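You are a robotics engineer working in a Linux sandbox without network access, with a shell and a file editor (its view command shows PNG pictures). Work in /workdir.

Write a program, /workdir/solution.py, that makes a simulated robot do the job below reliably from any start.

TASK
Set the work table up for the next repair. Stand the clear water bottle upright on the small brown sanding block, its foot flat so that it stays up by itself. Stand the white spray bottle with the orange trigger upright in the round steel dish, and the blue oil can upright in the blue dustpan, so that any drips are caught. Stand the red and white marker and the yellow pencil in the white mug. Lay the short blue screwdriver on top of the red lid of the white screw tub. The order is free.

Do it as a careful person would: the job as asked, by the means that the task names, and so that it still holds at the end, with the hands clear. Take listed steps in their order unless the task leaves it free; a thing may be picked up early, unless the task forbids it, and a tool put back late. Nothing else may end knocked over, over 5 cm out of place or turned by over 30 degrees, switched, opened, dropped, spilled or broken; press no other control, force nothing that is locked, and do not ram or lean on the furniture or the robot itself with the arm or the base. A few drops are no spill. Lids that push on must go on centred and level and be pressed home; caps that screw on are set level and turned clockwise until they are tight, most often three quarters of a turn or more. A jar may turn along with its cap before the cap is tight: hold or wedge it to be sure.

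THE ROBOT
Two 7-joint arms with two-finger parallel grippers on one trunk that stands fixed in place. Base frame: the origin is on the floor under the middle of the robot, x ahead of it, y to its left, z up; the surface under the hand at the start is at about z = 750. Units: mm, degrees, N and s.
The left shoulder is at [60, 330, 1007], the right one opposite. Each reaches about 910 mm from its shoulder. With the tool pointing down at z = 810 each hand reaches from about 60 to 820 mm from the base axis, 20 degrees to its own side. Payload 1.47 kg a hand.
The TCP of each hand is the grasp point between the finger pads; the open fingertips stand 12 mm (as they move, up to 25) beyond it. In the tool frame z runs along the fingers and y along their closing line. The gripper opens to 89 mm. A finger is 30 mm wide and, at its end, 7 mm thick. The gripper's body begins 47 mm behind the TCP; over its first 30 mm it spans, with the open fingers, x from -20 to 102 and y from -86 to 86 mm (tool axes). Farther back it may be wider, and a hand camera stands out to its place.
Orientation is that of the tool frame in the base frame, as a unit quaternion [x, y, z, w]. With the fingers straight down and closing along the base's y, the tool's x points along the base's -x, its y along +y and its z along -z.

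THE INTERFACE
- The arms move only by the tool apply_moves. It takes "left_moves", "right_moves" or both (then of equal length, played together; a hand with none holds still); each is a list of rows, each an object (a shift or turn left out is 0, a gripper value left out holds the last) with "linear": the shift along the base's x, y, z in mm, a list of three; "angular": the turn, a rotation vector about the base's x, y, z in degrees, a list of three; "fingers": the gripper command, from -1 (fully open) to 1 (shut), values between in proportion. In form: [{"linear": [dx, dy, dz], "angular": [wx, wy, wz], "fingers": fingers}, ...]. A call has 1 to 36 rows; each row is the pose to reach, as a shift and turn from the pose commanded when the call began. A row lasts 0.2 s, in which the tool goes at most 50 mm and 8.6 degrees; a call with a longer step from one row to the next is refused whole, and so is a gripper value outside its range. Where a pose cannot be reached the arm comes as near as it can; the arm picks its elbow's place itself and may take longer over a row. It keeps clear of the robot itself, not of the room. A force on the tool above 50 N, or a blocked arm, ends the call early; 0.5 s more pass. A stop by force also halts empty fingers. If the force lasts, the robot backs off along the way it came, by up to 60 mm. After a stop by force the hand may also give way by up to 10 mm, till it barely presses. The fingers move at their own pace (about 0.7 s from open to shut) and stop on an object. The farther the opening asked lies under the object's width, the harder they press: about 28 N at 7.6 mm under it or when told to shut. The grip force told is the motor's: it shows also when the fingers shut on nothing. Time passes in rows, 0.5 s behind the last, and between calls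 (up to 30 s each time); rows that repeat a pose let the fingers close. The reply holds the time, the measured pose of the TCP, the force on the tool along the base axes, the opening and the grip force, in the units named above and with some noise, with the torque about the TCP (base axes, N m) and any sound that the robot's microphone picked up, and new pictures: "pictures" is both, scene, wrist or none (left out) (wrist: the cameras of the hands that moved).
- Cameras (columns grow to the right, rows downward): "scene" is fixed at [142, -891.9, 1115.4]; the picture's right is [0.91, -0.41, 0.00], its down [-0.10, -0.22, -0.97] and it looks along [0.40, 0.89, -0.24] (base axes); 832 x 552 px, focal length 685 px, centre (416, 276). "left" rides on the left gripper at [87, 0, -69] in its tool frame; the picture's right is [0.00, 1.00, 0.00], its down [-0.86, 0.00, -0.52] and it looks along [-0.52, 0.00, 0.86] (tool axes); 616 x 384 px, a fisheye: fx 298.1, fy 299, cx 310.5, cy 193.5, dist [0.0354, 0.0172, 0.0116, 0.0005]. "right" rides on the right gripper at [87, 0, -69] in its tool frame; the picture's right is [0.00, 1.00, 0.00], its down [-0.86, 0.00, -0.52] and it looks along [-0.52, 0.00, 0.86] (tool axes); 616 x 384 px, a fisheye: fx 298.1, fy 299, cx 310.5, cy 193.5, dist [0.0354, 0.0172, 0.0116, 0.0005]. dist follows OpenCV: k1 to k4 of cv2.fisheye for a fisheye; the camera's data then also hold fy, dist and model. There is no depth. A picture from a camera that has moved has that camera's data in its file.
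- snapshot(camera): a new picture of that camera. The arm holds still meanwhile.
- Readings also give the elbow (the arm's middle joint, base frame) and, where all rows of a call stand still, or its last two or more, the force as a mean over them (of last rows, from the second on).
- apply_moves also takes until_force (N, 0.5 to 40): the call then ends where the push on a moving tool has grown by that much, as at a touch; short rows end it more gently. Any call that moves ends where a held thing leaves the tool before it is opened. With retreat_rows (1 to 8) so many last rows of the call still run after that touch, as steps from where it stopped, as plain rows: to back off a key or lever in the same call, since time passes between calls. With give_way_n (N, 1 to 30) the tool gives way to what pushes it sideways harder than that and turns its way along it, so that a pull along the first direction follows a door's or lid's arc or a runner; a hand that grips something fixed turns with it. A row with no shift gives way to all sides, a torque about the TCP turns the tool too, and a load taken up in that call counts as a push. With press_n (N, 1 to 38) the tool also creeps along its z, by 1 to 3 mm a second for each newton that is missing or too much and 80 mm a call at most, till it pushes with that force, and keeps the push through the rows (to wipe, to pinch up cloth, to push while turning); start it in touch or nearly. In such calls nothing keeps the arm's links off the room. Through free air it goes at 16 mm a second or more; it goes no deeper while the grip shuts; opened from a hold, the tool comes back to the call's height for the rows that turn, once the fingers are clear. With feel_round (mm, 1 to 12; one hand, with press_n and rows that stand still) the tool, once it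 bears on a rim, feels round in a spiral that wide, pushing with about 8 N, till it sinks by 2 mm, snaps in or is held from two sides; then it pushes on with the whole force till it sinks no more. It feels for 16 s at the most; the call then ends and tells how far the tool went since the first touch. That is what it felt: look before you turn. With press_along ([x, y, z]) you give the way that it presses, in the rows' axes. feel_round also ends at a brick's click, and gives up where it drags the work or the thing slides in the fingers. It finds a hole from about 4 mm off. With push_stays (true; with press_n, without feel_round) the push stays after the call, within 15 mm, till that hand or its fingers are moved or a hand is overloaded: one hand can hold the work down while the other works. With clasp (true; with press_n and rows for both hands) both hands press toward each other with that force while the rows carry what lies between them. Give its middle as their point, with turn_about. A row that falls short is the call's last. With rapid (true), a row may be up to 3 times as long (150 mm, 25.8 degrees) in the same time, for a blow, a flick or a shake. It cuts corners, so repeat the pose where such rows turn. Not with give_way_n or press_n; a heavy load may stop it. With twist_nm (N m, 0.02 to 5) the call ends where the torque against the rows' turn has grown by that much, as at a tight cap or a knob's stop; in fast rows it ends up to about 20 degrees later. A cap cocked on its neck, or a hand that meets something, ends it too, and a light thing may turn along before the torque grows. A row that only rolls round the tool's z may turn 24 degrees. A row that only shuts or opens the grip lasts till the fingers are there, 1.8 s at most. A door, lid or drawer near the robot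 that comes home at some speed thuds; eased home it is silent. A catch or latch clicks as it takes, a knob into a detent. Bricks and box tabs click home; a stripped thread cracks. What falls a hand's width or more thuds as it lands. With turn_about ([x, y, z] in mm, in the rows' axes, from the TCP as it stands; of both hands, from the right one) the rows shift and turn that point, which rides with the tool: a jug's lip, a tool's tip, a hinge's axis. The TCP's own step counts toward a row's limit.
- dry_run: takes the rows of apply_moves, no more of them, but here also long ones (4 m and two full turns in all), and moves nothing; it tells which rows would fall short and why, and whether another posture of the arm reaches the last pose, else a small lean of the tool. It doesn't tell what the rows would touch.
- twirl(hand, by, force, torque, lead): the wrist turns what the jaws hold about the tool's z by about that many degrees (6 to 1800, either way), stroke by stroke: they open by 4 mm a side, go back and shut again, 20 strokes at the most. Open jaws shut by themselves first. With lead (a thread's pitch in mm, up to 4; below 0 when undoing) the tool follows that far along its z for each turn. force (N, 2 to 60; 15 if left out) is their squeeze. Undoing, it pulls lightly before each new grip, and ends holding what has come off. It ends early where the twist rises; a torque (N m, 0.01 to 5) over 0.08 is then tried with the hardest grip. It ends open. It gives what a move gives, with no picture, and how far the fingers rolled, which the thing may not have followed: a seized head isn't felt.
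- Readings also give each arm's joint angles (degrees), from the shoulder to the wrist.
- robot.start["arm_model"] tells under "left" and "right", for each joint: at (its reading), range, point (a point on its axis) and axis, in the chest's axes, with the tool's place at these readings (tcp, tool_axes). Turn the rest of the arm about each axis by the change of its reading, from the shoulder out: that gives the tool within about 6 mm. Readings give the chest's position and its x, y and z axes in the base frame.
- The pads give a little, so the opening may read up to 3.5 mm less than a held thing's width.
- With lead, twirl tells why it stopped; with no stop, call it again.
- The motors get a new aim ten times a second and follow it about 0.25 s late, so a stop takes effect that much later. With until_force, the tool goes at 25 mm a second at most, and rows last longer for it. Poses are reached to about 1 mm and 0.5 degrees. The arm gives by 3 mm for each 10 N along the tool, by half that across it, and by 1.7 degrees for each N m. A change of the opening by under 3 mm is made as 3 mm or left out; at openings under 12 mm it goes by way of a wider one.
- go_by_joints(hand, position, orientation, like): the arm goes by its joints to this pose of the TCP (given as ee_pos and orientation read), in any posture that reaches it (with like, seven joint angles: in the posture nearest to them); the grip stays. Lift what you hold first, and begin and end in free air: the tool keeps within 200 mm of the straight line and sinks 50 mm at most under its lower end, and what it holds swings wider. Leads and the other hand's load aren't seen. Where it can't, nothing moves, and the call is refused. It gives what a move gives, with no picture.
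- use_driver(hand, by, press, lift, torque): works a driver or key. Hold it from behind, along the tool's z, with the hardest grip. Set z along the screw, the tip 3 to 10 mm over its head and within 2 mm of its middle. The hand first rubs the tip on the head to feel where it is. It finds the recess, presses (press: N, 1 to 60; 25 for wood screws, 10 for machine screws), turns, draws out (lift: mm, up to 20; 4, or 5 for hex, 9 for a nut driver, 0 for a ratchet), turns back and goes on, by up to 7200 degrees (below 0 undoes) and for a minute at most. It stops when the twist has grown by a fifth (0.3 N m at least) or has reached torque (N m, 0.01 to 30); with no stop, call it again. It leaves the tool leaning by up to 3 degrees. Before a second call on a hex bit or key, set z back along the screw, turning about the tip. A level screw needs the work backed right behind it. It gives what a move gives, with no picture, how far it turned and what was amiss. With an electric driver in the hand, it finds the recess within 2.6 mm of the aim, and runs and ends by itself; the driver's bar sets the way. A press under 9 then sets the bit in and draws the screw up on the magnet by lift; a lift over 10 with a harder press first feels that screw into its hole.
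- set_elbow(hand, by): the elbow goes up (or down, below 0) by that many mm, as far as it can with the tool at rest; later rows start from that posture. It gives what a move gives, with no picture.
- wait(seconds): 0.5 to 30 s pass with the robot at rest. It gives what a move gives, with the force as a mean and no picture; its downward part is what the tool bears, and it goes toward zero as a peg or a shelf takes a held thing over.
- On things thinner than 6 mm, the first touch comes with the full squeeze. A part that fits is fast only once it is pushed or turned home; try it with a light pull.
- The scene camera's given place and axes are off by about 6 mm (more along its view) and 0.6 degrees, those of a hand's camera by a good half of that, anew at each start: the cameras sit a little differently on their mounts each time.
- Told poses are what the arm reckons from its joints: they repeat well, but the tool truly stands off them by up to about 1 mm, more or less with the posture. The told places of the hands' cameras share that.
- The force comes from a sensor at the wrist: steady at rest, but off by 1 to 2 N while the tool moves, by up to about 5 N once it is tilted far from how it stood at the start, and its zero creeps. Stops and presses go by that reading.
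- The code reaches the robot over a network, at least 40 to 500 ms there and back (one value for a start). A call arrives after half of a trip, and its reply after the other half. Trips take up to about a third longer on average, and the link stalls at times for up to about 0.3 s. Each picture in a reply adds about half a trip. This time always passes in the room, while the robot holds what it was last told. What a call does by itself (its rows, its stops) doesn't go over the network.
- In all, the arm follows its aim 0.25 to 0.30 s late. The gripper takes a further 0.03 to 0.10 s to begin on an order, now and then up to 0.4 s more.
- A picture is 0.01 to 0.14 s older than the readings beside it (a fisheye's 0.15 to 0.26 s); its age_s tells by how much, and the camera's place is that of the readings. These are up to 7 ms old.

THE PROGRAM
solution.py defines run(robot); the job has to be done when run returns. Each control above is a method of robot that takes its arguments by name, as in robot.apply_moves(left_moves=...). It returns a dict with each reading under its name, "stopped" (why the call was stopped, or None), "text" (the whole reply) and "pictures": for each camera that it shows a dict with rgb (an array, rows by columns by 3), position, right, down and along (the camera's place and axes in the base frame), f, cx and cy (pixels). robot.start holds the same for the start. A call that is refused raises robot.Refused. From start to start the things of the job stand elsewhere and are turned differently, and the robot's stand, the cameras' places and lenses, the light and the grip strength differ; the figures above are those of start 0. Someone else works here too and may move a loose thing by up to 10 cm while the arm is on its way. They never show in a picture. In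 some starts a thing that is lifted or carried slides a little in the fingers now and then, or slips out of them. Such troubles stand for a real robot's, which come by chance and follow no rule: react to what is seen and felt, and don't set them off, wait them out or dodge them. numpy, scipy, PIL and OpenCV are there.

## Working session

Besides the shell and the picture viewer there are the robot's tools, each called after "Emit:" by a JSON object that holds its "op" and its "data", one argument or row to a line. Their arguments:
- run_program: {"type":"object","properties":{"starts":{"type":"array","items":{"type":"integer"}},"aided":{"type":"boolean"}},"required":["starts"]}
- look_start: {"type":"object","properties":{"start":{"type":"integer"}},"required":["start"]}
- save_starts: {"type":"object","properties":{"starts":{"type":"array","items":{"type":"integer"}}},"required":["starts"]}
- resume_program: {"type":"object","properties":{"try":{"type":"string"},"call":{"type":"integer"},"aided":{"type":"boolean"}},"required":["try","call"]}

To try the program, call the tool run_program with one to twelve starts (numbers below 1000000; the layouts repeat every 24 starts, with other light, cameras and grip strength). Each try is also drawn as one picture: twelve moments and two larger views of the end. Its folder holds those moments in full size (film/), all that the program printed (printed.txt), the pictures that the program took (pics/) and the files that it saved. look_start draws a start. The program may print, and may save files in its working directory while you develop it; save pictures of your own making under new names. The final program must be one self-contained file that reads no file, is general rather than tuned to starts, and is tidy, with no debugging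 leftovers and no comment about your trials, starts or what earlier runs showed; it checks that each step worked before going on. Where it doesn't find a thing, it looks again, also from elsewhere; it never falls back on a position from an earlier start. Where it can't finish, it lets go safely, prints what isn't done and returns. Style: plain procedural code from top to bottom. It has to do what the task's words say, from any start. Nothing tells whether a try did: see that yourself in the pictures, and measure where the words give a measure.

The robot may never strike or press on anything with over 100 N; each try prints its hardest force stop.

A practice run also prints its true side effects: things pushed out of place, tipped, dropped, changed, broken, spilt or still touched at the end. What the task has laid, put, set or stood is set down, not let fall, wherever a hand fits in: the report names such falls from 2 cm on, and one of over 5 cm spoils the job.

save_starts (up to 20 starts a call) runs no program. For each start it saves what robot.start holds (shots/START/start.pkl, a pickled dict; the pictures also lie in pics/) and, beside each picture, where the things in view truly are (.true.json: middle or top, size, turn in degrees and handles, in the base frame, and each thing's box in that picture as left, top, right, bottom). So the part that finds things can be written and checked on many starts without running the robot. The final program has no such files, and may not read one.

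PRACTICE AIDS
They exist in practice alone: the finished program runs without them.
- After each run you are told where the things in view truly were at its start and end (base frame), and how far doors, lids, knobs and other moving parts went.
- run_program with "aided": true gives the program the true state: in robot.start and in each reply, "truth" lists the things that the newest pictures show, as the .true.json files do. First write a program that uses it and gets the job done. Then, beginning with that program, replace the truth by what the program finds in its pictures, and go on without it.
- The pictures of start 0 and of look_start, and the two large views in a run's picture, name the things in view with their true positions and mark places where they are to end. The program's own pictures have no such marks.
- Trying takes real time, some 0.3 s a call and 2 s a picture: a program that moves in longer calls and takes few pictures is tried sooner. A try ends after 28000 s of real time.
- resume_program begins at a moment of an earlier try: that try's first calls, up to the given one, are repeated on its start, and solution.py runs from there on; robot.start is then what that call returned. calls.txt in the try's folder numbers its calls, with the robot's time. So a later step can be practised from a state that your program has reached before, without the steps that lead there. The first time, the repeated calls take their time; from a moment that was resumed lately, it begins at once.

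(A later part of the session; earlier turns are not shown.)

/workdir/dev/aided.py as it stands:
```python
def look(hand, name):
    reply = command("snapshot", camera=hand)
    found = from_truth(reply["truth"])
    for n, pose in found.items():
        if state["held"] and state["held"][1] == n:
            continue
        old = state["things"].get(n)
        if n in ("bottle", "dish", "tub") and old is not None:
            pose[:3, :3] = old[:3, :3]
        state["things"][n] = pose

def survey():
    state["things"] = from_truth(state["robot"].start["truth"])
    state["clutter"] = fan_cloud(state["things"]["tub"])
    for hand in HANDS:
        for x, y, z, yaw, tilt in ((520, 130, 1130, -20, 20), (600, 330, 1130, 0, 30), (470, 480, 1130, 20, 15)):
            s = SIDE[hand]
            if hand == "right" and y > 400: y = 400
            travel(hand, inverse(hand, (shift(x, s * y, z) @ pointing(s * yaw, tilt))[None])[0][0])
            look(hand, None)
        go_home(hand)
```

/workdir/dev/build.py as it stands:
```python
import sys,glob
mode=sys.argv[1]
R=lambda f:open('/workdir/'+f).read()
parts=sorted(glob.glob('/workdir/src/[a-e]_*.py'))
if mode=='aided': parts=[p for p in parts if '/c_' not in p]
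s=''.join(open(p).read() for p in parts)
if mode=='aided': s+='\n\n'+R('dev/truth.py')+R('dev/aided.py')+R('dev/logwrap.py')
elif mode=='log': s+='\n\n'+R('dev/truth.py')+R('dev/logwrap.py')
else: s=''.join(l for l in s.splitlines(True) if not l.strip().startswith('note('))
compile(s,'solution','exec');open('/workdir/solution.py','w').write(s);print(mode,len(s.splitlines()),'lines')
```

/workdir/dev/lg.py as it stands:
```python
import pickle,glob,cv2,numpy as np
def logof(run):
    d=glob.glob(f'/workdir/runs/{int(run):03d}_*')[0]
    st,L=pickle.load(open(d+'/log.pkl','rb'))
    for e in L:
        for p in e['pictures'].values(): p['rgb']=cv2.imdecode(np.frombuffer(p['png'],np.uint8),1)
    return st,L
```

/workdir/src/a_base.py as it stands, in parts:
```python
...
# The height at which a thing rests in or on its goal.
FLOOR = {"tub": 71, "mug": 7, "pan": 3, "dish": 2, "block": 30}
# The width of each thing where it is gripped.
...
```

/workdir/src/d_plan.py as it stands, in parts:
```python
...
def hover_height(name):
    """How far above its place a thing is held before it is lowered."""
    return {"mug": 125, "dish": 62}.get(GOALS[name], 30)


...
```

```bash
cd /workdir/dev; python3 - <<'E'
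from lg import *;import collections
st,L=logof(5);c=collections.defaultdict(list);t=0
for e in L: 
    c[e['call']].append((e['real'],e.get('clock',t)-t));t=e.get('clock',t)
for k,v in c.items(): v=np.array(v);print(k,len(v),v.sum(0).round())
print([ (i+1,e['stopped']) for i,e in enumerate(L) if e['stopped']][:3])
print([e for e in L if e['call']=='snapshot'][0].keys())
for i in range(126,135):print(i+1,L[i]['call'],L[i].get('left_ee_pos'),L[i].get('left_ft_force'),L[i].get('left_mean force'),[(t['centre'],t['foot_top_z'],t['tilt']) for t in L[i]['truth'] if t['name']=='degreaser spray'])
for i in (108,109,110,111,112,113,114,115,116,117,143,144,145,146):print(i+1,L[i]['call'],L[i].get('right_ft_force'),[(t['centre'],t['foot_top_z'],t['tilt']) for t in L[i]['truth'] if t['name']=='oil can'])
print([(round(e['real'],1),e['args']) for e in L[100:118] if e['call']=='apply_moves'])
E
```

```text
go_by_joints 43 [129.  99.]
snapshot 43 [69.  0.]
apply_moves 68 [234. 181.]
[(31, "stopped in row 10 (right hand): the force on the tool changed by as much as was asked; the commanded pose now lies on the row's line, as far along as the tool got"), (54, "stopped in row 9 (right hand): the force on the tool changed by as much as was asked; the commanded pose now lies on the row's line, as far along as the tool got"), (77, "stopped in row 7 (right hand): the force on the tool changed by as much as was asked; the commanded pose now lies on the row's line, as far along as the tool got")]
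dict_keys(['stopped', 'taken', 'truth', 'pictures', 'call', 'args', 'real', 'held', 'things'])
127 apply_moves [415.1, 519.8, 1030.4] [-0.1, 0.1, -7.6] None [([415.0, 520.0, 910.0], [775.0, 1045.0], 0)]
128 snapshot None None None [([415.0, 520.0, 910.0], [775.0, 1045.0], 0)]
129 apply_moves [433.2, 268.9, 1069.0] [0.0, 0.4, -7.7] None [([433.0, 269.0, 949.0], [813.0, 1084.0], 0)]
130 snapshot None None None [([433.0, 269.0, 949.0], [813.0, 1084.0], 0)]
131 apply_moves [433.1, 268.9, 1019.7] [-0.5, -0.7, -1.2] None [([433.0, 269.0, 899.0], [764.0, 1034.0], 0)]
132 apply_moves [433.0, 268.7, 1019.6] [0.0, -0.5, -4.3] None [([433.0, 269.0, 899.0], [764.0, 1034.0], 0)]
133 apply_moves [433.0, 268.7, 1019.5] [0.0, 0.2, 0.3] [-0.06, 0.11, -0.28] [([433.0, 268.0, 899.0], [764.0, 1034.0], 0)]
134 apply_moves [432.6, 269.4, 1089.4] [-0.1, 0.1, 0.2] None [([433.0, 268.0, 899.0], [764.0, 1034.0], 0)]
135 snapshot None None None [([433.0, 268.0, 899.0], [764.0, 1034.0], 0)]
109 apply_moves [0.2, -0.1, -3.7] [([591.0, 196.0, 867.0], [774.0, 960.0], 0)]
110 snapshot None [([591.0, 196.0, 867.0], [774.0, 960.0], 0)]
111 apply_moves [0.3, 0.0, -3.6] [([689.0, -190.0, 876.0], [783.0, 970.0], 0)]
112 apply_moves [0.3, -0.1, -3.5] [([689.0, -190.0, 876.0], [783.0, 970.0], 0)]
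113 snapshot None [([689.0, -190.0, 876.0], [783.0, 970.0], 0)]
114 apply_moves [0.4, 0.0, -3.5] [([689.0, -189.0, 856.0], [762.0, 949.0], 0)]
115 apply_moves [0.4, -0.1, -1.9] [([689.0, -190.0, 847.0], [753.0, 941.0], 0)]
116 apply_moves [0.3, 0.0, 0.0] [([689.0, -190.0, 847.0], [753.0, 941.0], 0)]
117 apply_moves [0.2, 0.1, 0.0] [([689.0, -190.0, 847.0], [753.0, 941.0], 0)]
118 snapshot None [([689.0, -190.0, 847.0], [753.0, 941.0], 0)]
144 snapshot None [([689.0, -190.0, 847.0], [753.0, 941.0], 0)]
145 apply_moves [0.2, -0.2, -4.3] [([689.0, -190.0, 847.0], [753.0, 941.0], 0)]
146 snapshot None [([689.0, -190.0, 847.0], [753.0, 941.0], 0)]
147 apply_moves [0.3, 0.1, -4.3] [([689.0, -190.0, 847.0], [753.0, 941.0], 0)]
[(5.3, {'right_moves': 4}), (2.5, {'right_moves': 10}), (2.4, {'right_moves': 4}), (3.8, {'right_moves': 6}), (9.2, {'right_moves': 36}), (2.1, {'right_moves': 1}), (3.3, {'right_moves': 5}), (4.7, {'right_moves': 16, 'until_force': 4}), (2.5, {'right_moves': 4}), (3.1, {'right_moves': 10})]
```

```bash
cd /workdir; sed -i 's/"pan": 3, "dish": 2,/"pan": 3.5, "dish": 14,/' src/a_base.py; sed -i 's/"dish": 62/"dish": 50/' src/d_plan.py; python3 dev/build.py aided
```

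```text
aided 821 lines
```

Emit:
{"op": "run_program", "data": {
  "starts": [0,1,3,4,5,6],
  "aided": true
}}

```text
start 0: the program ran to its end; ended at 289 s after 172 calls; force stops 0; side effects: none; picture: runs/006_start0/film.png
truly, at the start (base frame, mm): marker pen middle [482.0, -269.0, 759.0], turned 73.0 degrees; mug middle [618.0, 0.0, 797.0], turned 0.0 degrees; pencil middle [426.0, -97.0, 754.0], turned 136.0 degrees; oil can middle [630.0, 130.0, 843.0], turned 0.0 degrees; dustpan middle [660.0, -212.0, 782.0], turned -90.0 degrees; stubby screwdriver middle [464.0, 75.0, 765.0], turned -43.0 degrees; lid middle [760.0, -10.0, 816.0], turned -90.0 degrees; water bottle middle [400.0, -410.0, 856.0], turned -90.0 degrees; sanding block middle [360.0, -270.0, 765.0], turned -90.0 degrees; degreaser spray middle [456.0, 404.0, 885.0], turned 130.0 degrees; steel parts dish middle [367.0, 225.0, 771.0], turned -4.0 degrees; lid middle [400.0, -410.0, 960.0], turned -90.0 degrees; degreaser spray trigger middle [479.0, 376.0, 975.0], turned to -0.0 degrees (shut 0.0, open 20.0); screw middle [593.0, 411.0, 900.0], turned 5.0 degrees; base plate middle [606.0, 353.0, 839.0], turned 5.0 degrees; desk fan middle [697.0, 369.0, 841.0], turned 5.0 degrees
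truly, at the end (base frame, mm): marker pen middle [584.0, 6.0, 822.0], turned 161.0 degrees; mug middle [618.0, 0.0, 797.0], turned 0.0 degrees; pencil middle [613.0, -17.0, 830.0], turned -78.0 degrees; oil can middle [661.0, -290.0, 847.0], turned 90.0 degrees; dustpan middle [660.0, -212.0, 782.0], turned -90.0 degrees; stubby screwdriver middle [752.0, -7.0, 836.0], turned -18.0 degrees; lid middle [760.0, -10.0, 816.0], turned -90.0 degrees; water bottle middle [361.0, -270.0, 886.0], turned -72.0 degrees; sanding block middle [360.0, -270.0, 765.0], turned -90.0 degrees; degreaser spray middle [368.0, 227.0, 899.0], turned 104.0 degrees; steel parts dish middle [367.0, 225.0, 771.0], turned -4.0 degrees; lid middle [361.0, -270.0, 990.0], turned -72.0 degrees; degreaser spray trigger middle [376.0, 191.0, 989.0], turned to -0.0 degrees (shut 0.0, open 20.0); base plate middle [606.0, 353.0, 839.0], turned 5.0 degrees; desk fan middle [697.0, 369.0, 841.0], turned 5.0 degrees
truly, parts that move: degreaser spray trigger turns from 0 (shut) to 20 (open) degrees: -0 at the start, -0 to -0 on the way, -0 at the end; speed dial turns from 0 (shut) to 120 (open) degrees: 0 at the start, 0 to 0 on the way, 0 at the end; tilt joint turns from 0 (shut) to 45 (open) degrees: 13.6 at the start, 13.6 to 13.6 on the way, 13.6 at the end
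[15 20s] plan screwdriver right 4 25
[22 32s] touch False [-0.2  0.1 -3.9] [0.3, -0.3, 0.4]
[24 35s] grip screwdriver 30.4 27.4
[36 51s] place touch True [ 0.1  0.1 -0.3] [0.2, -0.2, 0.6]
[39 56s] relay marker right 14
[46 70s] touch True [ 0.  -0.3 -2.1] [-0.2, -0.3, 0.7]
[48 73s] grip marker 16.7 28.4
[54 84s] place touch True [-0.2 -0.1 -0.2] [0.0, 0.0, 0.2]
[57 89s] plan marker right 9 35
[64 99s] touch True [ 0.3  0.4 -2.1] [-0.2, -0.3, 0.5]
[66 102s] grip marker 20.3 28.3
[77 121s] place touch True [ 0.3 -0.2  1.7] [0.2, -0.6, 0.4]
[78 121s]   ~slid marker pen [37. -0. 50.] -> [47.  1. 38.] [584.   6. 822.] tilt 111 open 45.2
[80 125s] plan pencil right 10 45
[86 137s] touch True [-0.   0.5 -1. ] [0.1, -0.3, 0.7]
[88 140s] grip pencil 7.6 27.9
[99 158s] place touch True [ 0.6 -0.3  0.7] [0.9, -0.3, 0.5]
[100 158s]   ~slid pencil [31.  0. 67.] -> [46.  9. 61.] [613. -17. 830.] tilt 112 open 35.1
[102 162s] relay can left 3
[111 186s] grip can 40.1 27.6
[113 188s] carry height 35 14
[117 196s] place touch True [0.  0.2 0.3] [0.6, -0.3, -2.5]
[120 200s] plan can left 7 40
[127 212s] grip can 39.5 27.8
[129 213s] carry height 85 41
[134 228s] place touch True [0.3 0.  0. ] [0.7, -0.1, -1.1]
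[137 232s] plan spray left 1 0
[144 243s] grip spray 23.9 27.6
[146 244s] carry height 64 22
[150 254s] place touch True [0.1 0.2 0.3] [0.1, 0.1, -5.5]
[153 259s] plan bottle right 1 0
[160 270s] grip bottle 31.2 27.8
[162 272s] carry height 60 17
[166 281s] place touch True [0.5 0.3 0.1] [1.0, -0.2, -2.4]
real 459 s, cpu 21, in calls 439

start 1: the program ran to its end; ended at 344 s after 164 calls; force stops 0; side effects: none; picture: runs/006_start1/film.png
truly, at the start (base frame, mm): marker pen middle [411.0, -108.0, 759.0], turned -158.0 degrees; mug middle [668.0, 50.0, 797.0], turned 0.0 degrees; pencil middle [507.0, 45.0, 754.0], turned 136.0 degrees; oil can middle [726.0, 215.0, 843.0], turned 157.0 degrees; dustpan middle [697.0, -273.0, 782.0], turned 12.0 degrees; stubby screwdriver middle [489.0, 177.0, 765.0], turned -165.0 degrees; lid middle [810.0, 40.0, 816.0], turned -90.0 degrees; water bottle middle [450.0, -360.0, 856.0], turned -90.0 degrees; sanding block middle [410.0, -220.0, 765.0], turned -90.0 degrees; degreaser spray middle [541.0, 599.0, 885.0], turned -176.0 degrees; steel parts dish middle [510.0, 447.0, 771.0], turned 155.0 degrees; lid middle [450.0, -360.0, 960.0], turned -90.0 degrees; base plate middle [656.0, 403.0, 839.0], turned 5.0 degrees; degreaser spray trigger middle [577.0, 602.0, 975.0], turned to -0.0 degrees (shut 0.0, open 20.0); desk fan middle [747.0, 419.0, 841.0], turned 5.0 degrees
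truly, at the end (base frame, mm): marker pen middle [636.0, 60.0, 822.0], turned 145.0 degrees; mug middle [668.0, 50.0, 797.0], turned 0.0 degrees; pencil middle [657.0, 29.0, 830.0], turned -98.0 degrees; oil can middle [765.0, -247.0, 847.0], turned 156.0 degrees; dustpan middle [697.0, -273.0, 782.0], turned 12.0 degrees; stubby screwdriver middle [818.0, 42.0, 836.0], turned -162.0 degrees; lid middle [810.0, 40.0, 816.0], turned -90.0 degrees; water bottle middle [409.0, -221.0, 886.0], turned -72.0 degrees; sanding block middle [410.0, -220.0, 765.0], turned -90.0 degrees; degreaser spray middle [510.0, 447.0, 899.0], turned 173.0 degrees; steel parts dish middle [510.0, 447.0, 771.0], turned 155.0 degrees; lid middle [409.0, -221.0, 990.0], turned -72.0 degrees; degreaser spray trigger middle [547.0, 442.0, 989.0], turned to -0.0 degrees (shut 0.0, open 20.0); screw middle [669.0, 344.0, 900.0], turned 5.0 degrees; screw middle [643.0, 461.0, 900.0], turned 5.0 degrees; base plate middle [656.0, 403.0, 839.0], turned 5.0 degrees
truly, parts that move: degreaser spray trigger turns from 0 (shut) to 20 (open) degrees: -0 at the start, -0 to -0 on the way, -0 at the end; tilt joint turns from 0 (shut) to 45 (open) degrees: 13.6 at the start, 13.6 to 13.6 on the way, 13.6 at the end; speed dial turns from 0 (shut) to 120 (open) degrees: 0 at the start, 0 to 0 on the way, 0 at the end
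[15 25s] plan screwdriver right 5 35
[22 40s] touch False [ 1.5 -0.5 -4.3] [-0.2, 0.0, -0.4]
[24 43s] grip screwdriver 30.3 28.2
[33 59s] place touch True [ 0.2 -0.1 -0.5] [0.2, -0.5, 0.4]
[36 64s] relay marker right 9
[43 80s] touch True [ 0.4  0.  -2.3] [0.1, -0.1, 0.2]
[45 84s] grip marker 16.6 28.0
[51 97s] place touch True [0.7 0.3 0.1] [0.3, 0.0, 0.3]
[54 103s] plan marker right 9 35
[61 116s] touch True [-0.2 -0.1 -2.3] [-0.1, 0.1, 0.0]
[63 120s] grip marker 20.0 27.7
[71 139s] place touch True [0.3 0.2 0.4] [-0.1, 0.4, -0.2]
[72 139s]   ~slid marker pen [37. -0. 50.] -> [46. -1. 38.] [636.  60. 822.] tilt 111 open 45.1
[74 144s] plan pencil right 9 45
[80 159s] touch True [-0.3  0.2 -1. ] [-0.5, 0.2, 0.3]
[82 163s] grip pencil 7.8 28.0
[91 182s] place touch True [ 0.6 -0.   0.7] [0.5, -0.9, 0.3]
[92 182s]   ~slid pencil [32.  0. 67.] -> [47.  8. 60.] [657.  29. 830.] tilt 106 open 35.1
[94 187s] relay can left 12
[103 212s] grip can 39.6 28.2
[105 214s] carry height 35 20
[109 226s] place touch True [0.9 0.3 0.1] [-1.0, 0.4, -2.2]
[112 231s] plan can left 15 50
[119 247s] grip can 39.6 27.6
[121 249s] carry height 85 43
[126 267s] place touch True [-0.  -0.3 -0.3] [-1.9, 0.2, -2.6]
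[129 272s] plan spray left 1 0
[136 285s] grip spray 24.1 28.0
[138 287s] carry height 64 19
[142 299s] place touch True [ 0.4 -0.3 -0.2] [-0.2, 0.7, -5.4]
[145 304s] plan bottle right 0 0
[152 320s] grip bottle 31.1 28.1
[154 323s] carry height 60 17
[158 333s] place touch True [ 0.1 -0.4 -0.3] [-0.5, 0.1, -3.0]
real 480 s, cpu 18, in calls 463

start 3: the program ran to its end; ended at 218 s after 131 calls; force stops 0; side effects: none; picture: runs/006_start3/film.png
truly, at the start (base frame, mm): marker pen middle [451.0, -181.0, 759.0], turned 69.0 degrees; mug middle [618.0, 50.0, 797.0], turned 0.0 degrees; pencil middle [359.0, 54.0, 754.0], turned -152.0 degrees; oil can middle [689.0, 185.0, 843.0], turned 165.0 degrees; dustpan middle [660.0, -162.0, 782.0], turned -90.0 degrees; stubby screwdriver middle [375.0, 163.0, 765.0], turned 45.0 degrees; lid middle [760.0, 40.0, 816.0], turned -90.0 degrees; water bottle middle [400.0, -360.0, 856.0], turned -90.0 degrees; sanding block middle [360.0, -220.0, 765.0], turned -90.0 degrees; degreaser spray middle [335.0, 579.0, 885.0], turned 82.0 degrees; steel parts dish middle [400.0, 300.0, 771.0], turned -90.0 degrees; lid middle [400.0, -360.0, 960.0], turned -90.0 degrees; degreaser spray trigger middle [329.0, 542.0, 975.0], turned to -0.0 degrees (shut 0.0, open 20.0); base plate middle [606.0, 403.0, 839.0], turned 5.0 degrees; desk fan middle [697.0, 419.0, 841.0], turned 5.0 degrees
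truly, at the end (base frame, mm): marker pen middle [583.0, 44.0, 822.0], turned -136.0 degrees; mug middle [618.0, 50.0, 797.0], turned 0.0 degrees; pencil middle [597.0, 69.0, 828.0], turned 103.0 degrees; oil can middle [684.0, -228.0, 847.0], turned 144.0 degrees; dustpan middle [660.0, -162.0, 782.0], turned -90.0 degrees; stubby screwdriver middle [751.0, 37.0, 836.0], turned 19.0 degrees; lid middle [760.0, 40.0, 816.0], turned -90.0 degrees; water bottle middle [360.0, -220.0, 886.0], turned -72.0 degrees; sanding block middle [360.0, -220.0, 765.0], turned -90.0 degrees; degreaser spray middle [402.0, 302.0, 899.0], turned 36.0 degrees; steel parts dish middle [400.0, 300.0, 771.0], turned -90.0 degrees; degreaser spray trigger middle [373.0, 281.0, 989.0], turned to -0.0 degrees (shut 0.0, open 20.0); lid middle [360.0, -220.0, 990.0], turned -72.0 degrees; screw middle [618.0, 344.0, 900.0], turned 5.0 degrees; screw middle [593.0, 461.0, 900.0], turned 5.0 degrees; base plate middle [606.0, 403.0, 839.0], turned 5.0 degrees
truly, parts that move: degreaser spray trigger turns from 0 (shut) to 20 (open) degrees: -0 at the start, -0 to -0 on the way, -0 at the end; tilt joint turns from 0 (shut) to 45 (open) degrees: 13.6 at the start, 13.6 to 13.6 on the way, 13.6 at the end; speed dial turns from 0 (shut) to 120 (open) degrees: 0 at the start, 0 to 0 on the way, 0 at the end; fan head turns from -40 (shut) to 40 (open) degrees: 30.7 at the start, 30.7 to 30.7 on the way, 30.7 at the end
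[15 20s] plan screwdriver left 6 25
[21 31s] touch False [ 0.3  0.8 -3.5] [-0.2, -0.2, -0.1]
[23 34s] grip screwdriver 30.4 27.5
[31 46s] place touch True [ 0.3 -0.7  0.7] [0.4, -0.2, 0.2]
[34 51s] plan marker left 22 35
[42 65s] touch True [ 0.2  0.1 -1.1] [-0.7, -0.3, 0.3]
[44 67s] grip marker 20.4 27.9
[54 83s] place touch True [ 0.5 -0.7  1.6] [0.0, -0.5, -0.1]
[55 83s]   ~slid marker pen [37.  1. 51.] -> [47.  1. 38.] [586.  39. 822.] tilt 111 open 45.2
[57 88s] plan pencil left 13 35
[63 100s] touch True [ 0.4 -0.7 -0.5] [0.1, -0.6, 0.0]
[65 103s] grip pencil 7.6 27.5
[74 113s]   ~moved marker pen [586.  39. 822.] -> [583.  45. 823.] tilt 110 yaw -142.0
[75 120s] place touch True [0.3 0.1 1.2] [-0.2, -0.2, -0.2]
[76 120s]   ~slid pencil [39. -1. 59.] -> [58.  3. 53.] [597.  69. 828.] tilt 123 open 35.2
[78 124s] plan can left 6 30
[86 136s] grip can 39.6 28.0
[88 138s] carry height 135 49
[93 155s] place touch True [-0.1  0.3  0.5] [-0.2, -0.9, -2.1]
[96 159s] plan spray left 1 0
[103 171s] grip spray 24.0 28.1
[105 173s] carry height 64 28
[109 184s] place touch True [0.  0.3 0.6] [0.0, -0.2, -6.6]
[112 189s] plan bottle right 1 0
[119 200s] grip bottle 31.2 28.0
[121 202s] carry height 60 17
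[125 211s] place touch True [0.1 0.2 0. ] [0.1, 0.1, -2.3]
real 352 s, cpu 9, in calls 345

start 4: the program ran to its end; ended at 201 s after 100 calls; force stops 0; side effects: none; picture: runs/006_start4/film.png
truly, at the start (base frame, mm): marker pen middle [298.0, 60.0, 759.0], turned 170.0 degrees; mug middle [568.0, 100.0, 797.0], turned 0.0 degrees; pencil middle [455.0, 202.0, 754.0], turned -90.0 degrees; oil can middle [628.0, 273.0, 843.0], turned 4.0 degrees; dustpan middle [610.0, -112.0, 782.0], turned -90.0 degrees; stubby screwdriver middle [365.0, 184.0, 765.0], turned -170.0 degrees; lid middle [710.0, 90.0, 816.0], turned -90.0 degrees; water bottle middle [350.0, -310.0, 856.0], turned -90.0 degrees; sanding block middle [310.0, -170.0, 765.0], turned -90.0 degrees; degreaser spray middle [466.0, 622.0, 885.0], turned -110.0 degrees; steel parts dish middle [336.0, 311.0, 771.0], turned 10.0 degrees; lid middle [350.0, -310.0, 960.0], turned -90.0 degrees; base plate middle [556.0, 453.0, 839.0], turned 5.0 degrees; desk fan middle [647.0, 469.0, 841.0], turned 5.0 degrees
truly, at the end (base frame, mm): marker pen middle [536.0, 109.0, 821.0], turned -22.0 degrees; mug middle [568.0, 100.0, 797.0], turned 0.0 degrees; pencil middle [455.0, 202.0, 754.0], turned -90.0 degrees; oil can middle [628.0, 273.0, 843.0], turned 4.0 degrees; dustpan middle [610.0, -112.0, 782.0], turned -90.0 degrees; stubby screwdriver middle [719.0, 92.0, 834.0], turned 180.0 degrees; lid middle [710.0, 90.0, 816.0], turned -90.0 degrees; water bottle middle [310.0, -170.0, 886.0], turned -54.0 degrees; sanding block middle [310.0, -170.0, 765.0], turned -90.0 degrees; degreaser spray middle [331.0, 311.0, 899.0], turned -153.0 degrees; steel parts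 dish middle [336.0, 311.0, 771.0], turned 10.0 degrees; degreaser spray trigger middle [363.0, 327.0, 989.0], turned to -0.0 degrees (shut 0.0, open 20.0); lid middle [310.0, -170.0, 990.0], turned -54.0 degrees; base plate middle [556.0, 453.0, 839.0], turned 5.0 degrees; desk fan middle [647.0, 469.0, 841.0], turned 5.0 degrees
truly, parts that move: tilt joint turns from 0 (shut) to 45 (open) degrees: 13.6 at the start, 13.6 to 13.6 on the way, 13.6 at the end; degreaser spray trigger turns from 0 (shut) to 20 (open) degrees: -0 at the start, -0 to -0 on the way, -0 at the end; speed dial turns from 0 (shut) to 120 (open) degrees: 0 at the start, 0 to 0 on the way, 0 at the end
[14 20s] plan screwdriver right 8 25
[21 32s] touch False [ 0.9  0.5 -3.1] [-0.5, -0.4, 0.0]
[23 35s] grip screwdriver 30.4 28.0
[33 48s]   ~slid stubby screwdriver [24. -1. 28.] -> [23. -1. 31.] [718.  92. 840.] tilt 3 open 30.4
[34 52s] place touch True [0.6 1.7 1.4] [-0.8, -0.6, 0.3]
[37 57s] plan marker right 8 35
[45 71s] touch False [ 0.6 -0.1 -2. ] [-0.5, -0.9, 2.5]
[47 74s] grip marker 16.8 27.8
[58 94s] place touch True [-0.5  0.6  2.2] [-0.4, -0.6, 0.4]
[59 94s]   ~slid marker pen [35.  1. 53.] -> [47.  3. 40.] [536. 109. 821.] tilt 114 open 44.8
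[61 99s] relay pencil right 8
[62 105s] TROUBLE the right arm has no clear way
[62 105s] relay pencil right 8
[63 111s] TROUBLE the right arm has no clear way
[63 111s] relay pencil right 8
[64 117s] TROUBLE the right arm has no clear way
[64 117s] TROUBLE no hand can take the can to the pan
[64 117s] TROUBLE no hand can take the can to the pan
[64 117s] TROUBLE no hand can take the can to the pan
[64 117s] plan spray left 4 0
[72 156s] grip spray 24.0 27.8
[74 158s] carry height 64 32
[75 158s]   ~slid degreaser spray [ -0.  -0. 120.] -> [ -1.  -0. 124.] [336. 310. 945.] tilt 1 open 24.0
[78 169s] place touch True [-0.1  0.5  4.9] [-0.3, 0.2, -6.0]
[81 174s] plan bottle right 1 0
[88 184s] grip bottle 31.2 27.5
[90 186s] carry height 60 17
[94 194s] place touch True [ 0.2  0.6 -0.2] [-0.2, -0.4, -2.2]
real 324 s, cpu 47, in calls 277

start 5: the program ran to its end; ended at 269 s after 145 calls; force stops 0; side effects: none; picture: runs/006_start5/film.png
truly, at the start (base frame, mm): marker pen middle [487.0, -185.0, 759.0], turned -88.0 degrees; mug middle [596.0, -64.0, 797.0], turned -114.0 degrees; pencil middle [438.0, 57.0, 754.0], turned 78.0 degrees; oil can middle [637.0, 184.0, 843.0], turned -7.0 degrees; dustpan middle [674.0, -344.0, 782.0], turned 101.0 degrees; stubby screwdriver middle [377.0, 76.0, 765.0], turned 96.0 degrees; lid middle [760.0, -10.0, 816.0], turned -90.0 degrees; water bottle middle [400.0, -410.0, 856.0], turned -90.0 degrees; sanding block middle [360.0, -270.0, 765.0], turned -90.0 degrees; degreaser spray middle [394.0, 443.0, 885.0], turned -111.0 degrees; steel parts dish middle [400.0, 267.0, 771.0], turned -179.0 degrees; lid middle [400.0, -410.0, 960.0], turned -90.0 degrees; base plate middle [606.0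, 353.0, 839.0], turned 5.0 degrees; desk fan middle [697.0, 369.0, 841.0], turned 5.0 degrees
truly, at the end (base frame, mm): marker pen middle [601.0, -66.0, 822.0], turned 92.0 degrees; mug middle [596.0, -64.0, 797.0], turned -114.0 degrees; pencil middle [620.0, -33.0, 830.0], turned -103.0 degrees; oil can middle [641.0, -332.0, 846.0], turned 101.0 degrees; dustpan middle [674.0, -344.0, 782.0], turned 101.0 degrees; stubby screwdriver middle [756.0, -17.0, 836.0], turned 54.0 degrees; lid middle [761.0, -10.0, 816.0], turned -90.0 degrees; water bottle middle [361.0, -270.0, 886.0], turned -72.0 degrees; sanding block middle [360.0, -270.0, 765.0], turned -90.0 degrees; degreaser spray middle [400.0, 268.0, 899.0], turned -143.0 degrees; steel parts dish middle [400.0, 267.0, 771.0], turned -179.0 degrees; lid middle [361.0, -270.0, 990.0], turned -72.0 degrees; degreaser spray trigger middle [429.0, 290.0, 989.0], turned to -0.0 degrees (shut 0.0, open 20.0); base plate middle [606.0, 353.0, 839.0], turned 5.0 degrees; desk fan middle [697.0, 369.0, 841.0], turned 5.0 degrees
truly, parts that move: degreaser spray trigger turns from 0 (shut) to 20 (open) degrees: -0 at the start, -0 to -0 on the way, -0 at the end; tilt joint turns from 0 (shut) to 45 (open) degrees: 13.6 at the start, 13.6 to 13.6 on the way, 13.6 at the end; speed dial turns from 0 (shut) to 120 (open) degrees: 0 at the start, 0 to 0 on the way, 0 at the end
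[14 21s] plan screwdriver right 5 25
[21 34s] touch False [ 0.1 -0.5 -3.7] [-0.1, 0.0, 0.2]
[23 37s] grip screwdriver 30.4 27.8
[30 50s] place touch True [ 0.5 -0.4  0. ] [-0.1, 0.1, 0.6]
[33 55s] plan marker right 9 35
[40 70s] touch True [-0.2  0.2 -2.2] [-0.3, 0.1, 0.1]
[42 73s] grip marker 16.7 27.6
[51 89s] place touch True [ 0.3 -0.6  1.3] [0.1, 0.3, 1.2]
[52 89s]   ~slid marker pen [37.  1. 51.] -> [47.  0. 38.] [607. -65. 822.] tilt 111 open 44.8
[54 94s] plan pencil left 10 35
[63 112s] touch True [ 0.4 -0.1 -1.2] [0.4, -0.3, 0.2]
[65 115s] grip pencil 7.6 28.3
[72 123s]   ~moved marker pen [607. -65. 822.] -> [602. -66. 822.] tilt 111 yaw 91.0
[73 130s] place touch True [ 0.7  0.6 -0. ] [-3.7, 1.2, -0.5]
[74 130s]   ~slid pencil [39. -1. 59.] -> [57. -7. 50.] [620. -33. 830.] tilt 120 open 35.5
[76 135s] relay can left 6
[84 156s] grip can 39.5 27.9
[86 157s] carry height 35 22
[90 168s] place touch True [ 0.3  0.  -0. ] [-0.2, -0.8, -3.1]
[93 173s] plan can left 17 40
[100 186s] grip can 39.5 27.7
[102 188s] carry height 65 40
[107 204s] place touch True [-0.6 -0.2  0.1] [-1.5, 0.6, -0.2]
[110 208s] plan spray left 0 0
[117 220s] grip spray 23.9 27.9
[119 222s] carry height 64 20
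[123 232s] place touch True [0.4 0.1 0.3] [-0.4, -0.5, -6.1]
[126 237s] plan bottle right 1 0
[133 249s] grip bottle 31.2 28.6
[135 251s] carry height 60 17
[139 261s] place touch True [ 0.4 -0.4 -0.1] [-0.3, 0.2, -2.5]
real 420 s, cpu 16, in calls 404

start 6: the program ran to its end; ended at 321 s after 171 calls; force stops 0; side effects: none; picture: runs/006_start6/film.png
truly, at the start (base frame, mm): marker pen middle [512.0, -80.0, 759.0], turned 83.0 degrees; mug middle [642.0, -64.0, 797.0], turned -45.0 degrees; pencil middle [450.0, 35.0, 754.0], turned 175.0 degrees; oil can middle [671.0, 155.0, 843.0], turned 30.0 degrees; dustpan middle [687.0, -300.0, 782.0], turned -5.0 degrees; stubby screwdriver middle [404.0, -31.0, 765.0], turned -148.0 degrees; lid middle [810.0, -10.0, 816.0], turned -90.0 degrees; water bottle middle [450.0, -410.0, 856.0], turned -90.0 degrees; sanding block middle [410.0, -270.0, 765.0], turned -90.0 degrees; degreaser spray middle [532.0, 385.0, 885.0], turned -22.0 degrees; steel parts dish middle [455.0, 198.0, 771.0], turned -174.0 degrees; degreaser spray trigger middle [498.0, 398.0, 975.0], turned to -0.0 degrees (shut 0.0, open 20.0); lid middle [450.0, -410.0, 960.0], turned -90.0 degrees; base plate middle [656.0, 353.0, 839.0], turned 5.0 degrees
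truly, at the end (base frame, mm): marker pen middle [626.0, -69.0, 822.0], turned 81.0 degrees; mug middle [642.0, -64.0, 797.0], turned -45.0 degrees; pencil middle [440.0, 34.0, 754.0], turned 175.0 degrees; oil can middle [505.0, -54.0, 843.0], turned -120.0 degrees; dustpan middle [687.0, -300.0, 782.0], turned -5.0 degrees; stubby screwdriver middle [817.0, -13.0, 836.0], turned 162.0 degrees; lid middle [810.0, -10.0, 816.0], turned -90.0 degrees; water bottle middle [410.0, -270.0, 886.0], turned -72.0 degrees; sanding block middle [410.0, -270.0, 765.0], turned -90.0 degrees; degreaser spray middle [455.0, 198.0, 899.0], turned -48.0 degrees; steel parts dish middle [455.0, 198.0, 771.0], turned -174.0 degrees; lid middle [410.0, -270.0, 990.0], turned -72.0 degrees; degreaser spray trigger middle [430.0, 225.0, 989.0], turned to -0.0 degrees (shut 0.0, open 20.0); screw middle [643.0, 411.0, 900.0], turned 5.0 degrees; screw middle [669.0, 294.0, 900.0], turned 5.0 degrees; base plate middle [656.0, 353.0, 839.0], turned 5.0 degrees
truly, parts that move: degreaser spray trigger turns from 0 (shut) to 20 (open) degrees: -0 at the start, -0 to -0 on the way, -0 at the end; tilt joint turns from 0 (shut) to 45 (open) degrees: 13.6 at the start, 13.6 to 13.6 on the way, 13.6 at the end; speed dial turns from 0 (shut) to 120 (open) degrees: 0 at the start, 0 to 0 on the way, 0 at the end
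[14 22s] plan screwdriver left 7 25
[21 35s] touch False [-0.3  0.2 -3.7] [-0.3, -0.1, 0.5]
[23 38s] grip screwdriver 30.4 24.1
[32 54s] place touch True [-0.1 -0.8  0. ] [-0.3, 0.1, 1.1]
[35 58s] plan marker right 9 35
[45 78s] touch True [ 0.3 -0.5 -2.1] [-0.8, 0.2, 0.5]
[47 82s] grip marker 16.8 23.8
[55 100s] place touch True [ 0.7 -0.3  0.8] [-1.2, 0.1, 0.9]
[56 100s]   ~slid marker pen [37.  1. 51.] -> [47.  1. 37.] [626. -69. 822.] tilt 112 open 44.9
[58 104s] plan pencil right 11 45
[68 122s] touch True [ 0.1 -0.1 -0.7] [-0.9, -0.6, 1.1]
[70 125s] grip pencil 7.7 24.4
[72 128s] TROUBLE go_by_joints was refused: it found no way there; nothing moved
[73 128s]   ~moved pencil [450.  35. 804.] -> [447.  34. 754.] tilt 0 yaw 175.0
[74 130s] plan pencil right 11 45
[80 141s] touch True [ 0.8  0.2 -1. ] [-0.7, -0.1, 1.2]
[82 145s] grip pencil 7.7 23.8
[84 147s] TROUBLE go_by_joints was refused: it found no way there; nothing moved
[85 147s]   ~moved pencil [447.  34. 804.] -> [443.  32. 754.] tilt 18 yaw 175.0
[86 150s] plan pencil right 11 45
[92 162s] touch True [-0.7 -0.1 -1. ] [-0.5, 0.0, 1.0]
[94 165s] grip pencil 7.7 23.5
[96 167s] TROUBLE go_by_joints was refused: it found no way there; nothing moved
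[97 167s]   ~moved pencil [444.  32. 804.] -> [440.  34. 754.] tilt 18 yaw 175.0
[98 170s] relay can left 6
[107 193s] grip can 40.0 24.0
[109 195s] carry height 35 44
[114 211s] place touch True [0.2 0.2 0.2] [-0.1, 0.1, -2.0]
[117 216s] TROUBLE no hand can take the can to the pan
[117 216s] relay can left 5
[123 232s] grip can 40.0 23.3
[125 234s] carry height 35 22
[129 245s] place touch True [-0.  -0.3  0.3] [-0.2, 0.2, -1.5]
[132 250s] TROUBLE no hand can take the can to the pan
[132 250s] TROUBLE no hand can take the can to the pan
[132 250s] plan spray left 1 0
[140 270s] grip spray 24.0 23.5
[142 272s] carry height 64 22
[146 284s] place touch True [-0.2  0.6  0.4] [-0.1, -0.2, -4.7]
[149 288s] plan bottle right 1 0
[156 301s] grip bottle 31.3 24.2
[158 303s] carry height 60 17
[162 313s] place touch True [ 0.  -0.2  0. ] [0.4, -0.3, -1.9]
real 490 s, cpu 32, in calls 456
```

```bash
cd /workdir; ls; wc -l src/*.py dev/*.py; cat src/a_base.py
```

```text
dev
pics
runs
shots
solution.py
src
start0
  151 src/a_base.py
  247 src/b_arm.py
  189 src/d_plan.py
  136 src/e_steps.py
   21 dev/aided.py
   10 dev/build.py
   32 dev/cam.py
   14 dev/dbg.py
   30 dev/kin.py
    7 dev/lg.py
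   49 dev/logwrap.py
   12 dev/mont.py
   16 dev/off.py
   11 dev/sheet.py
   14 dev/tplan.py
   26 dev/truth.py
  965 total
"""Set the work table up for the next repair.

The hand cameras find each thing by fitting a coloured solid model to the pictures. A kinematic model of
the arms then picks a hand, a grip and a path that keep clear of everything else. Each thing is looked at
again just before it is gripped, set down by touch, and checked afterwards.

Lengths are in mm and angles in degrees. A pose is a 4 x 4 matrix in the base frame.
"""
import cv2
import numpy as np
from scipy import ndimage
from scipy.optimize import least_squares, minimize
from scipy.spatial import ConvexHull, cKDTree
from scipy.spatial.transform import Rotation

TABLE = 750.0
FULL_OPENING = 89.0
HANDS = ("left", "right")
SIDE = {"left": 1, "right": -1}
UP = np.array([0.0, 0.0, 1.0])

# What the program knows: the robot, its last reply, the arm models and the poses of the things.
state = {}


class Trouble(Exception):
    """A step did not go as planned."""


# ---------------------------------------------------------------- poses

def shift(x=0.0, y=0.0, z=0.0):
    pose = np.eye(4)
    pose[:3, 3] = x, y, z
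    return pose


def turn(axis, angle):
    pose = np.eye(4)
    pose[:3, :3] = Rotation.from_euler(axis, angle, degrees=True).as_matrix()
    return pose


def moved(poses, offset):
    """The poses, shifted along the base axes."""
    poses = np.array(poses)
    poses[..., :3, 3] += offset
    return poses


def apply(pose, points):
    return points @ np.swapaxes(pose[..., :3, :3], -1, -2) + pose[..., None, :3, 3]


def turn_between(start, end):
    """Rotation vectors, in degrees about the base axes, that turn start into end."""
    change = end[..., :3, :3] @ np.swapaxes(start[..., :3, :3], -1, -2)
    return Rotation.from_matrix(change.reshape(-1, 3, 3)).as_rotvec(degrees=True).reshape(change.shape[:-1])


def heading(pose):
    return np.degrees(np.arctan2(pose[1, 0], pose[0, 0]))


def pointing(yaw, tilt):
    """The tool pointing down with its camera toward yaw, then tilted so that the fingers swing that way."""
    return turn("z", yaw) @ turn("y", -tilt) @ turn("x", 180)


# ---------------------------------------------------------------- the things

def lathe(*rings, depth=1.0):
    """An upright round solid from (height, radius) rings; depth flattens it along y."""
    a = np.linspace(0, 2 * np.pi, 20, endpoint=False)
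    return np.array([(r * c, r * s * depth, z) for z, r in rings for c, s in zip(np.cos(a), np.sin(a))])


def rod(height, *rings):
    """A round solid that lies along x at this height, from (x, radius) rings."""
    return lathe(*rings)[::2, ::-1] + height * UP


def slab(y0, y1, *outline):
    """A prism from y0 to y1 with an (x, z) outline."""
    return np.array([(x, y, z) for x, z in outline for y in (y0, y1)], float)


def strip(colour, half_width, half_thickness, *line):
    """A bent bar that follows an (x, z) line."""
    steps = [(dx * half_thickness, dz * half_thickness) for dx, dz in ((1, 0), (0, 1), (-1, 0), (0, -1))]
    return [(colour, slab(-half_width, half_width, *[(x + dx, z + dz) for x, z in pair for dx, dz in steps]))
            for pair in zip(line, line[1:])]


# Convex parts and their colours. The origin of a thing lies on the surface that it rests on.
SHAPES = {
    "bottle": [("clear", lathe((0, 30), (8, 32), (125, 32), (160, 24), (190, 13))),
               ("clear", lathe((190, 13), (200, 15))),
               ("blue", lathe((200, 16), (216, 15.5)))],
    "block": [("cork", slab(-31, 31, (-55, 0), (55, 0), (55, 30), (-55, 30)))],
    "spray": [("label", lathe((0, 52), (6, 55), (85, 55), depth=0.53)),
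              ("white", np.vstack([lathe((85, 55), (110, 52), (130, 43), depth=0.53), lathe((178, 14))])),
              ("white", lathe((178, 14), (196, 14))),
              ("orange", lathe((196, 17), (216, 17), (228, 14))),
              ("white", slab(-12, 12, (-44, 243), (-44, 260), (-37, 269), (26, 266), (37, 248), (41, 226), (0, 231))),
              ("orange", slab(-8, 8, (-57, 245), (-57, 262), (-44, 262), (-44, 245))),
              ("orange", slab(-6, 6, (-39, 240), (-31, 238), (-34, 197), (-40, 193), (-44, 212)))],
    "dish": [("steel", lathe((0, 64), (42, 74)))],
    "can": [("blue", lathe((0, 39), (62, 39), (95, 18))),
            ("brass", lathe((95, 19.5), (108, 19.5))),
            ("brass", lathe((108, 8.5), (126, 8.5))),
            *strip("brass", 3.5, 3.5, (0, 126), (-15, 150), (-37, 168), (-65, 177), (-92, 180), (-121, 178)),
            *strip("blue", 7, 1.5, (39, 15), (62, 28), (62, 92), (53, 98), (19, 102)),
            *strip("steel", 6, 1.5, (8, 124), (30, 127), (60, 117))],
    "pan": [("blue", slab(-116, 116, (-112, 0), (-112, 3), (69, 3), (69, 0))),
            ("black", slab(-120, 120, (69, 0), (69, 3), (113, 1), (113, 0))),
            ("blue", slab(-114, 114, (-113, 0), (-113, 58), (-102, 58), (-110, 0))),
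            ("blue", slab(114, 120, (-113, 0), (-113, 58), (-20, 45), (100, 3), (100, 0))),
            ("blue", slab(-120, -114, (-113, 0), (-113, 58), (-20, 45), (100, 3), (100, 0))),
            ("blue", slab(-11, 11, (-110, 35), (-110, 53), (-229, 64), (-229, 48)))],
    "marker": [("red", rod(9, (-67.5, 8), (-59, 8))),
               ("white", rod(9, (-59, 8.5), (20, 8.5))),
               ("red", rod(9, (20, 9), (62, 9), (67.5, 5)))],
    "pencil": [("other", rod(4, (-86, 3.7), (-63, 3.7))),
               ("yellow", rod(4, (-63, 3.9), (72, 3.9))),
               ("other", rod(4, (72, 3.7), (86, 0.5)))],
    "mug": [("white", lathe((0, 37), (5, 39), (95, 39))),
            *strip("white", 6, 4, (39, 80), (60, 82), (73, 68), (73, 44), (58, 26), (39, 22))],
    "screwdriver": [("blue", rod(15, (-15, 9), (-8, 13), (18, 15), (36, 14.5), (47, 7))),
                    ("steel", rod(15, (-47, 1.5), (-38, 3), (-15, 3)))],
    "tub": [("label", lathe((0, 48), (61, 53))),
            ("red", lathe((61, 57), (71, 57)))],
}

# Where each thing goes, in the preferred order: small things first, while the hands have the most room.
GOALS = {"screwdriver": "tub", "marker": "mug", "pencil": "mug", "can": "pan", "spray": "dish", "bottle": "block"}
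# The height at which a thing rests in or on its goal.
FLOOR = {"tub": 71, "mug": 7, "pan": 3.5, "dish": 14, "block": 30}
# The width of each thing where it is gripped.
WIDTH = {"screwdriver": 28, "marker": 17, "pencil": 7.5, "can": 39, "spray": 24, "bottle": 32}
HALF_LENGTH = {"marker": 67.5, "pencil": 86}
UPRIGHT = ("can", "spray", "bottle")


def skin(name, spacing):
    """Points all over the surface of a thing."""
    weights = np.array([(i, j, 30 - i - j) for i in range(31) for j in range(31 - i)]) / 30
    points = np.vstack([(weights @ part[ConvexHull(part).simplices]).reshape(-1, 3) for _, part in SHAPES[name]])
    return points[np.unique(np.round(points / spacing), axis=0, return_index=True)[1]]
```

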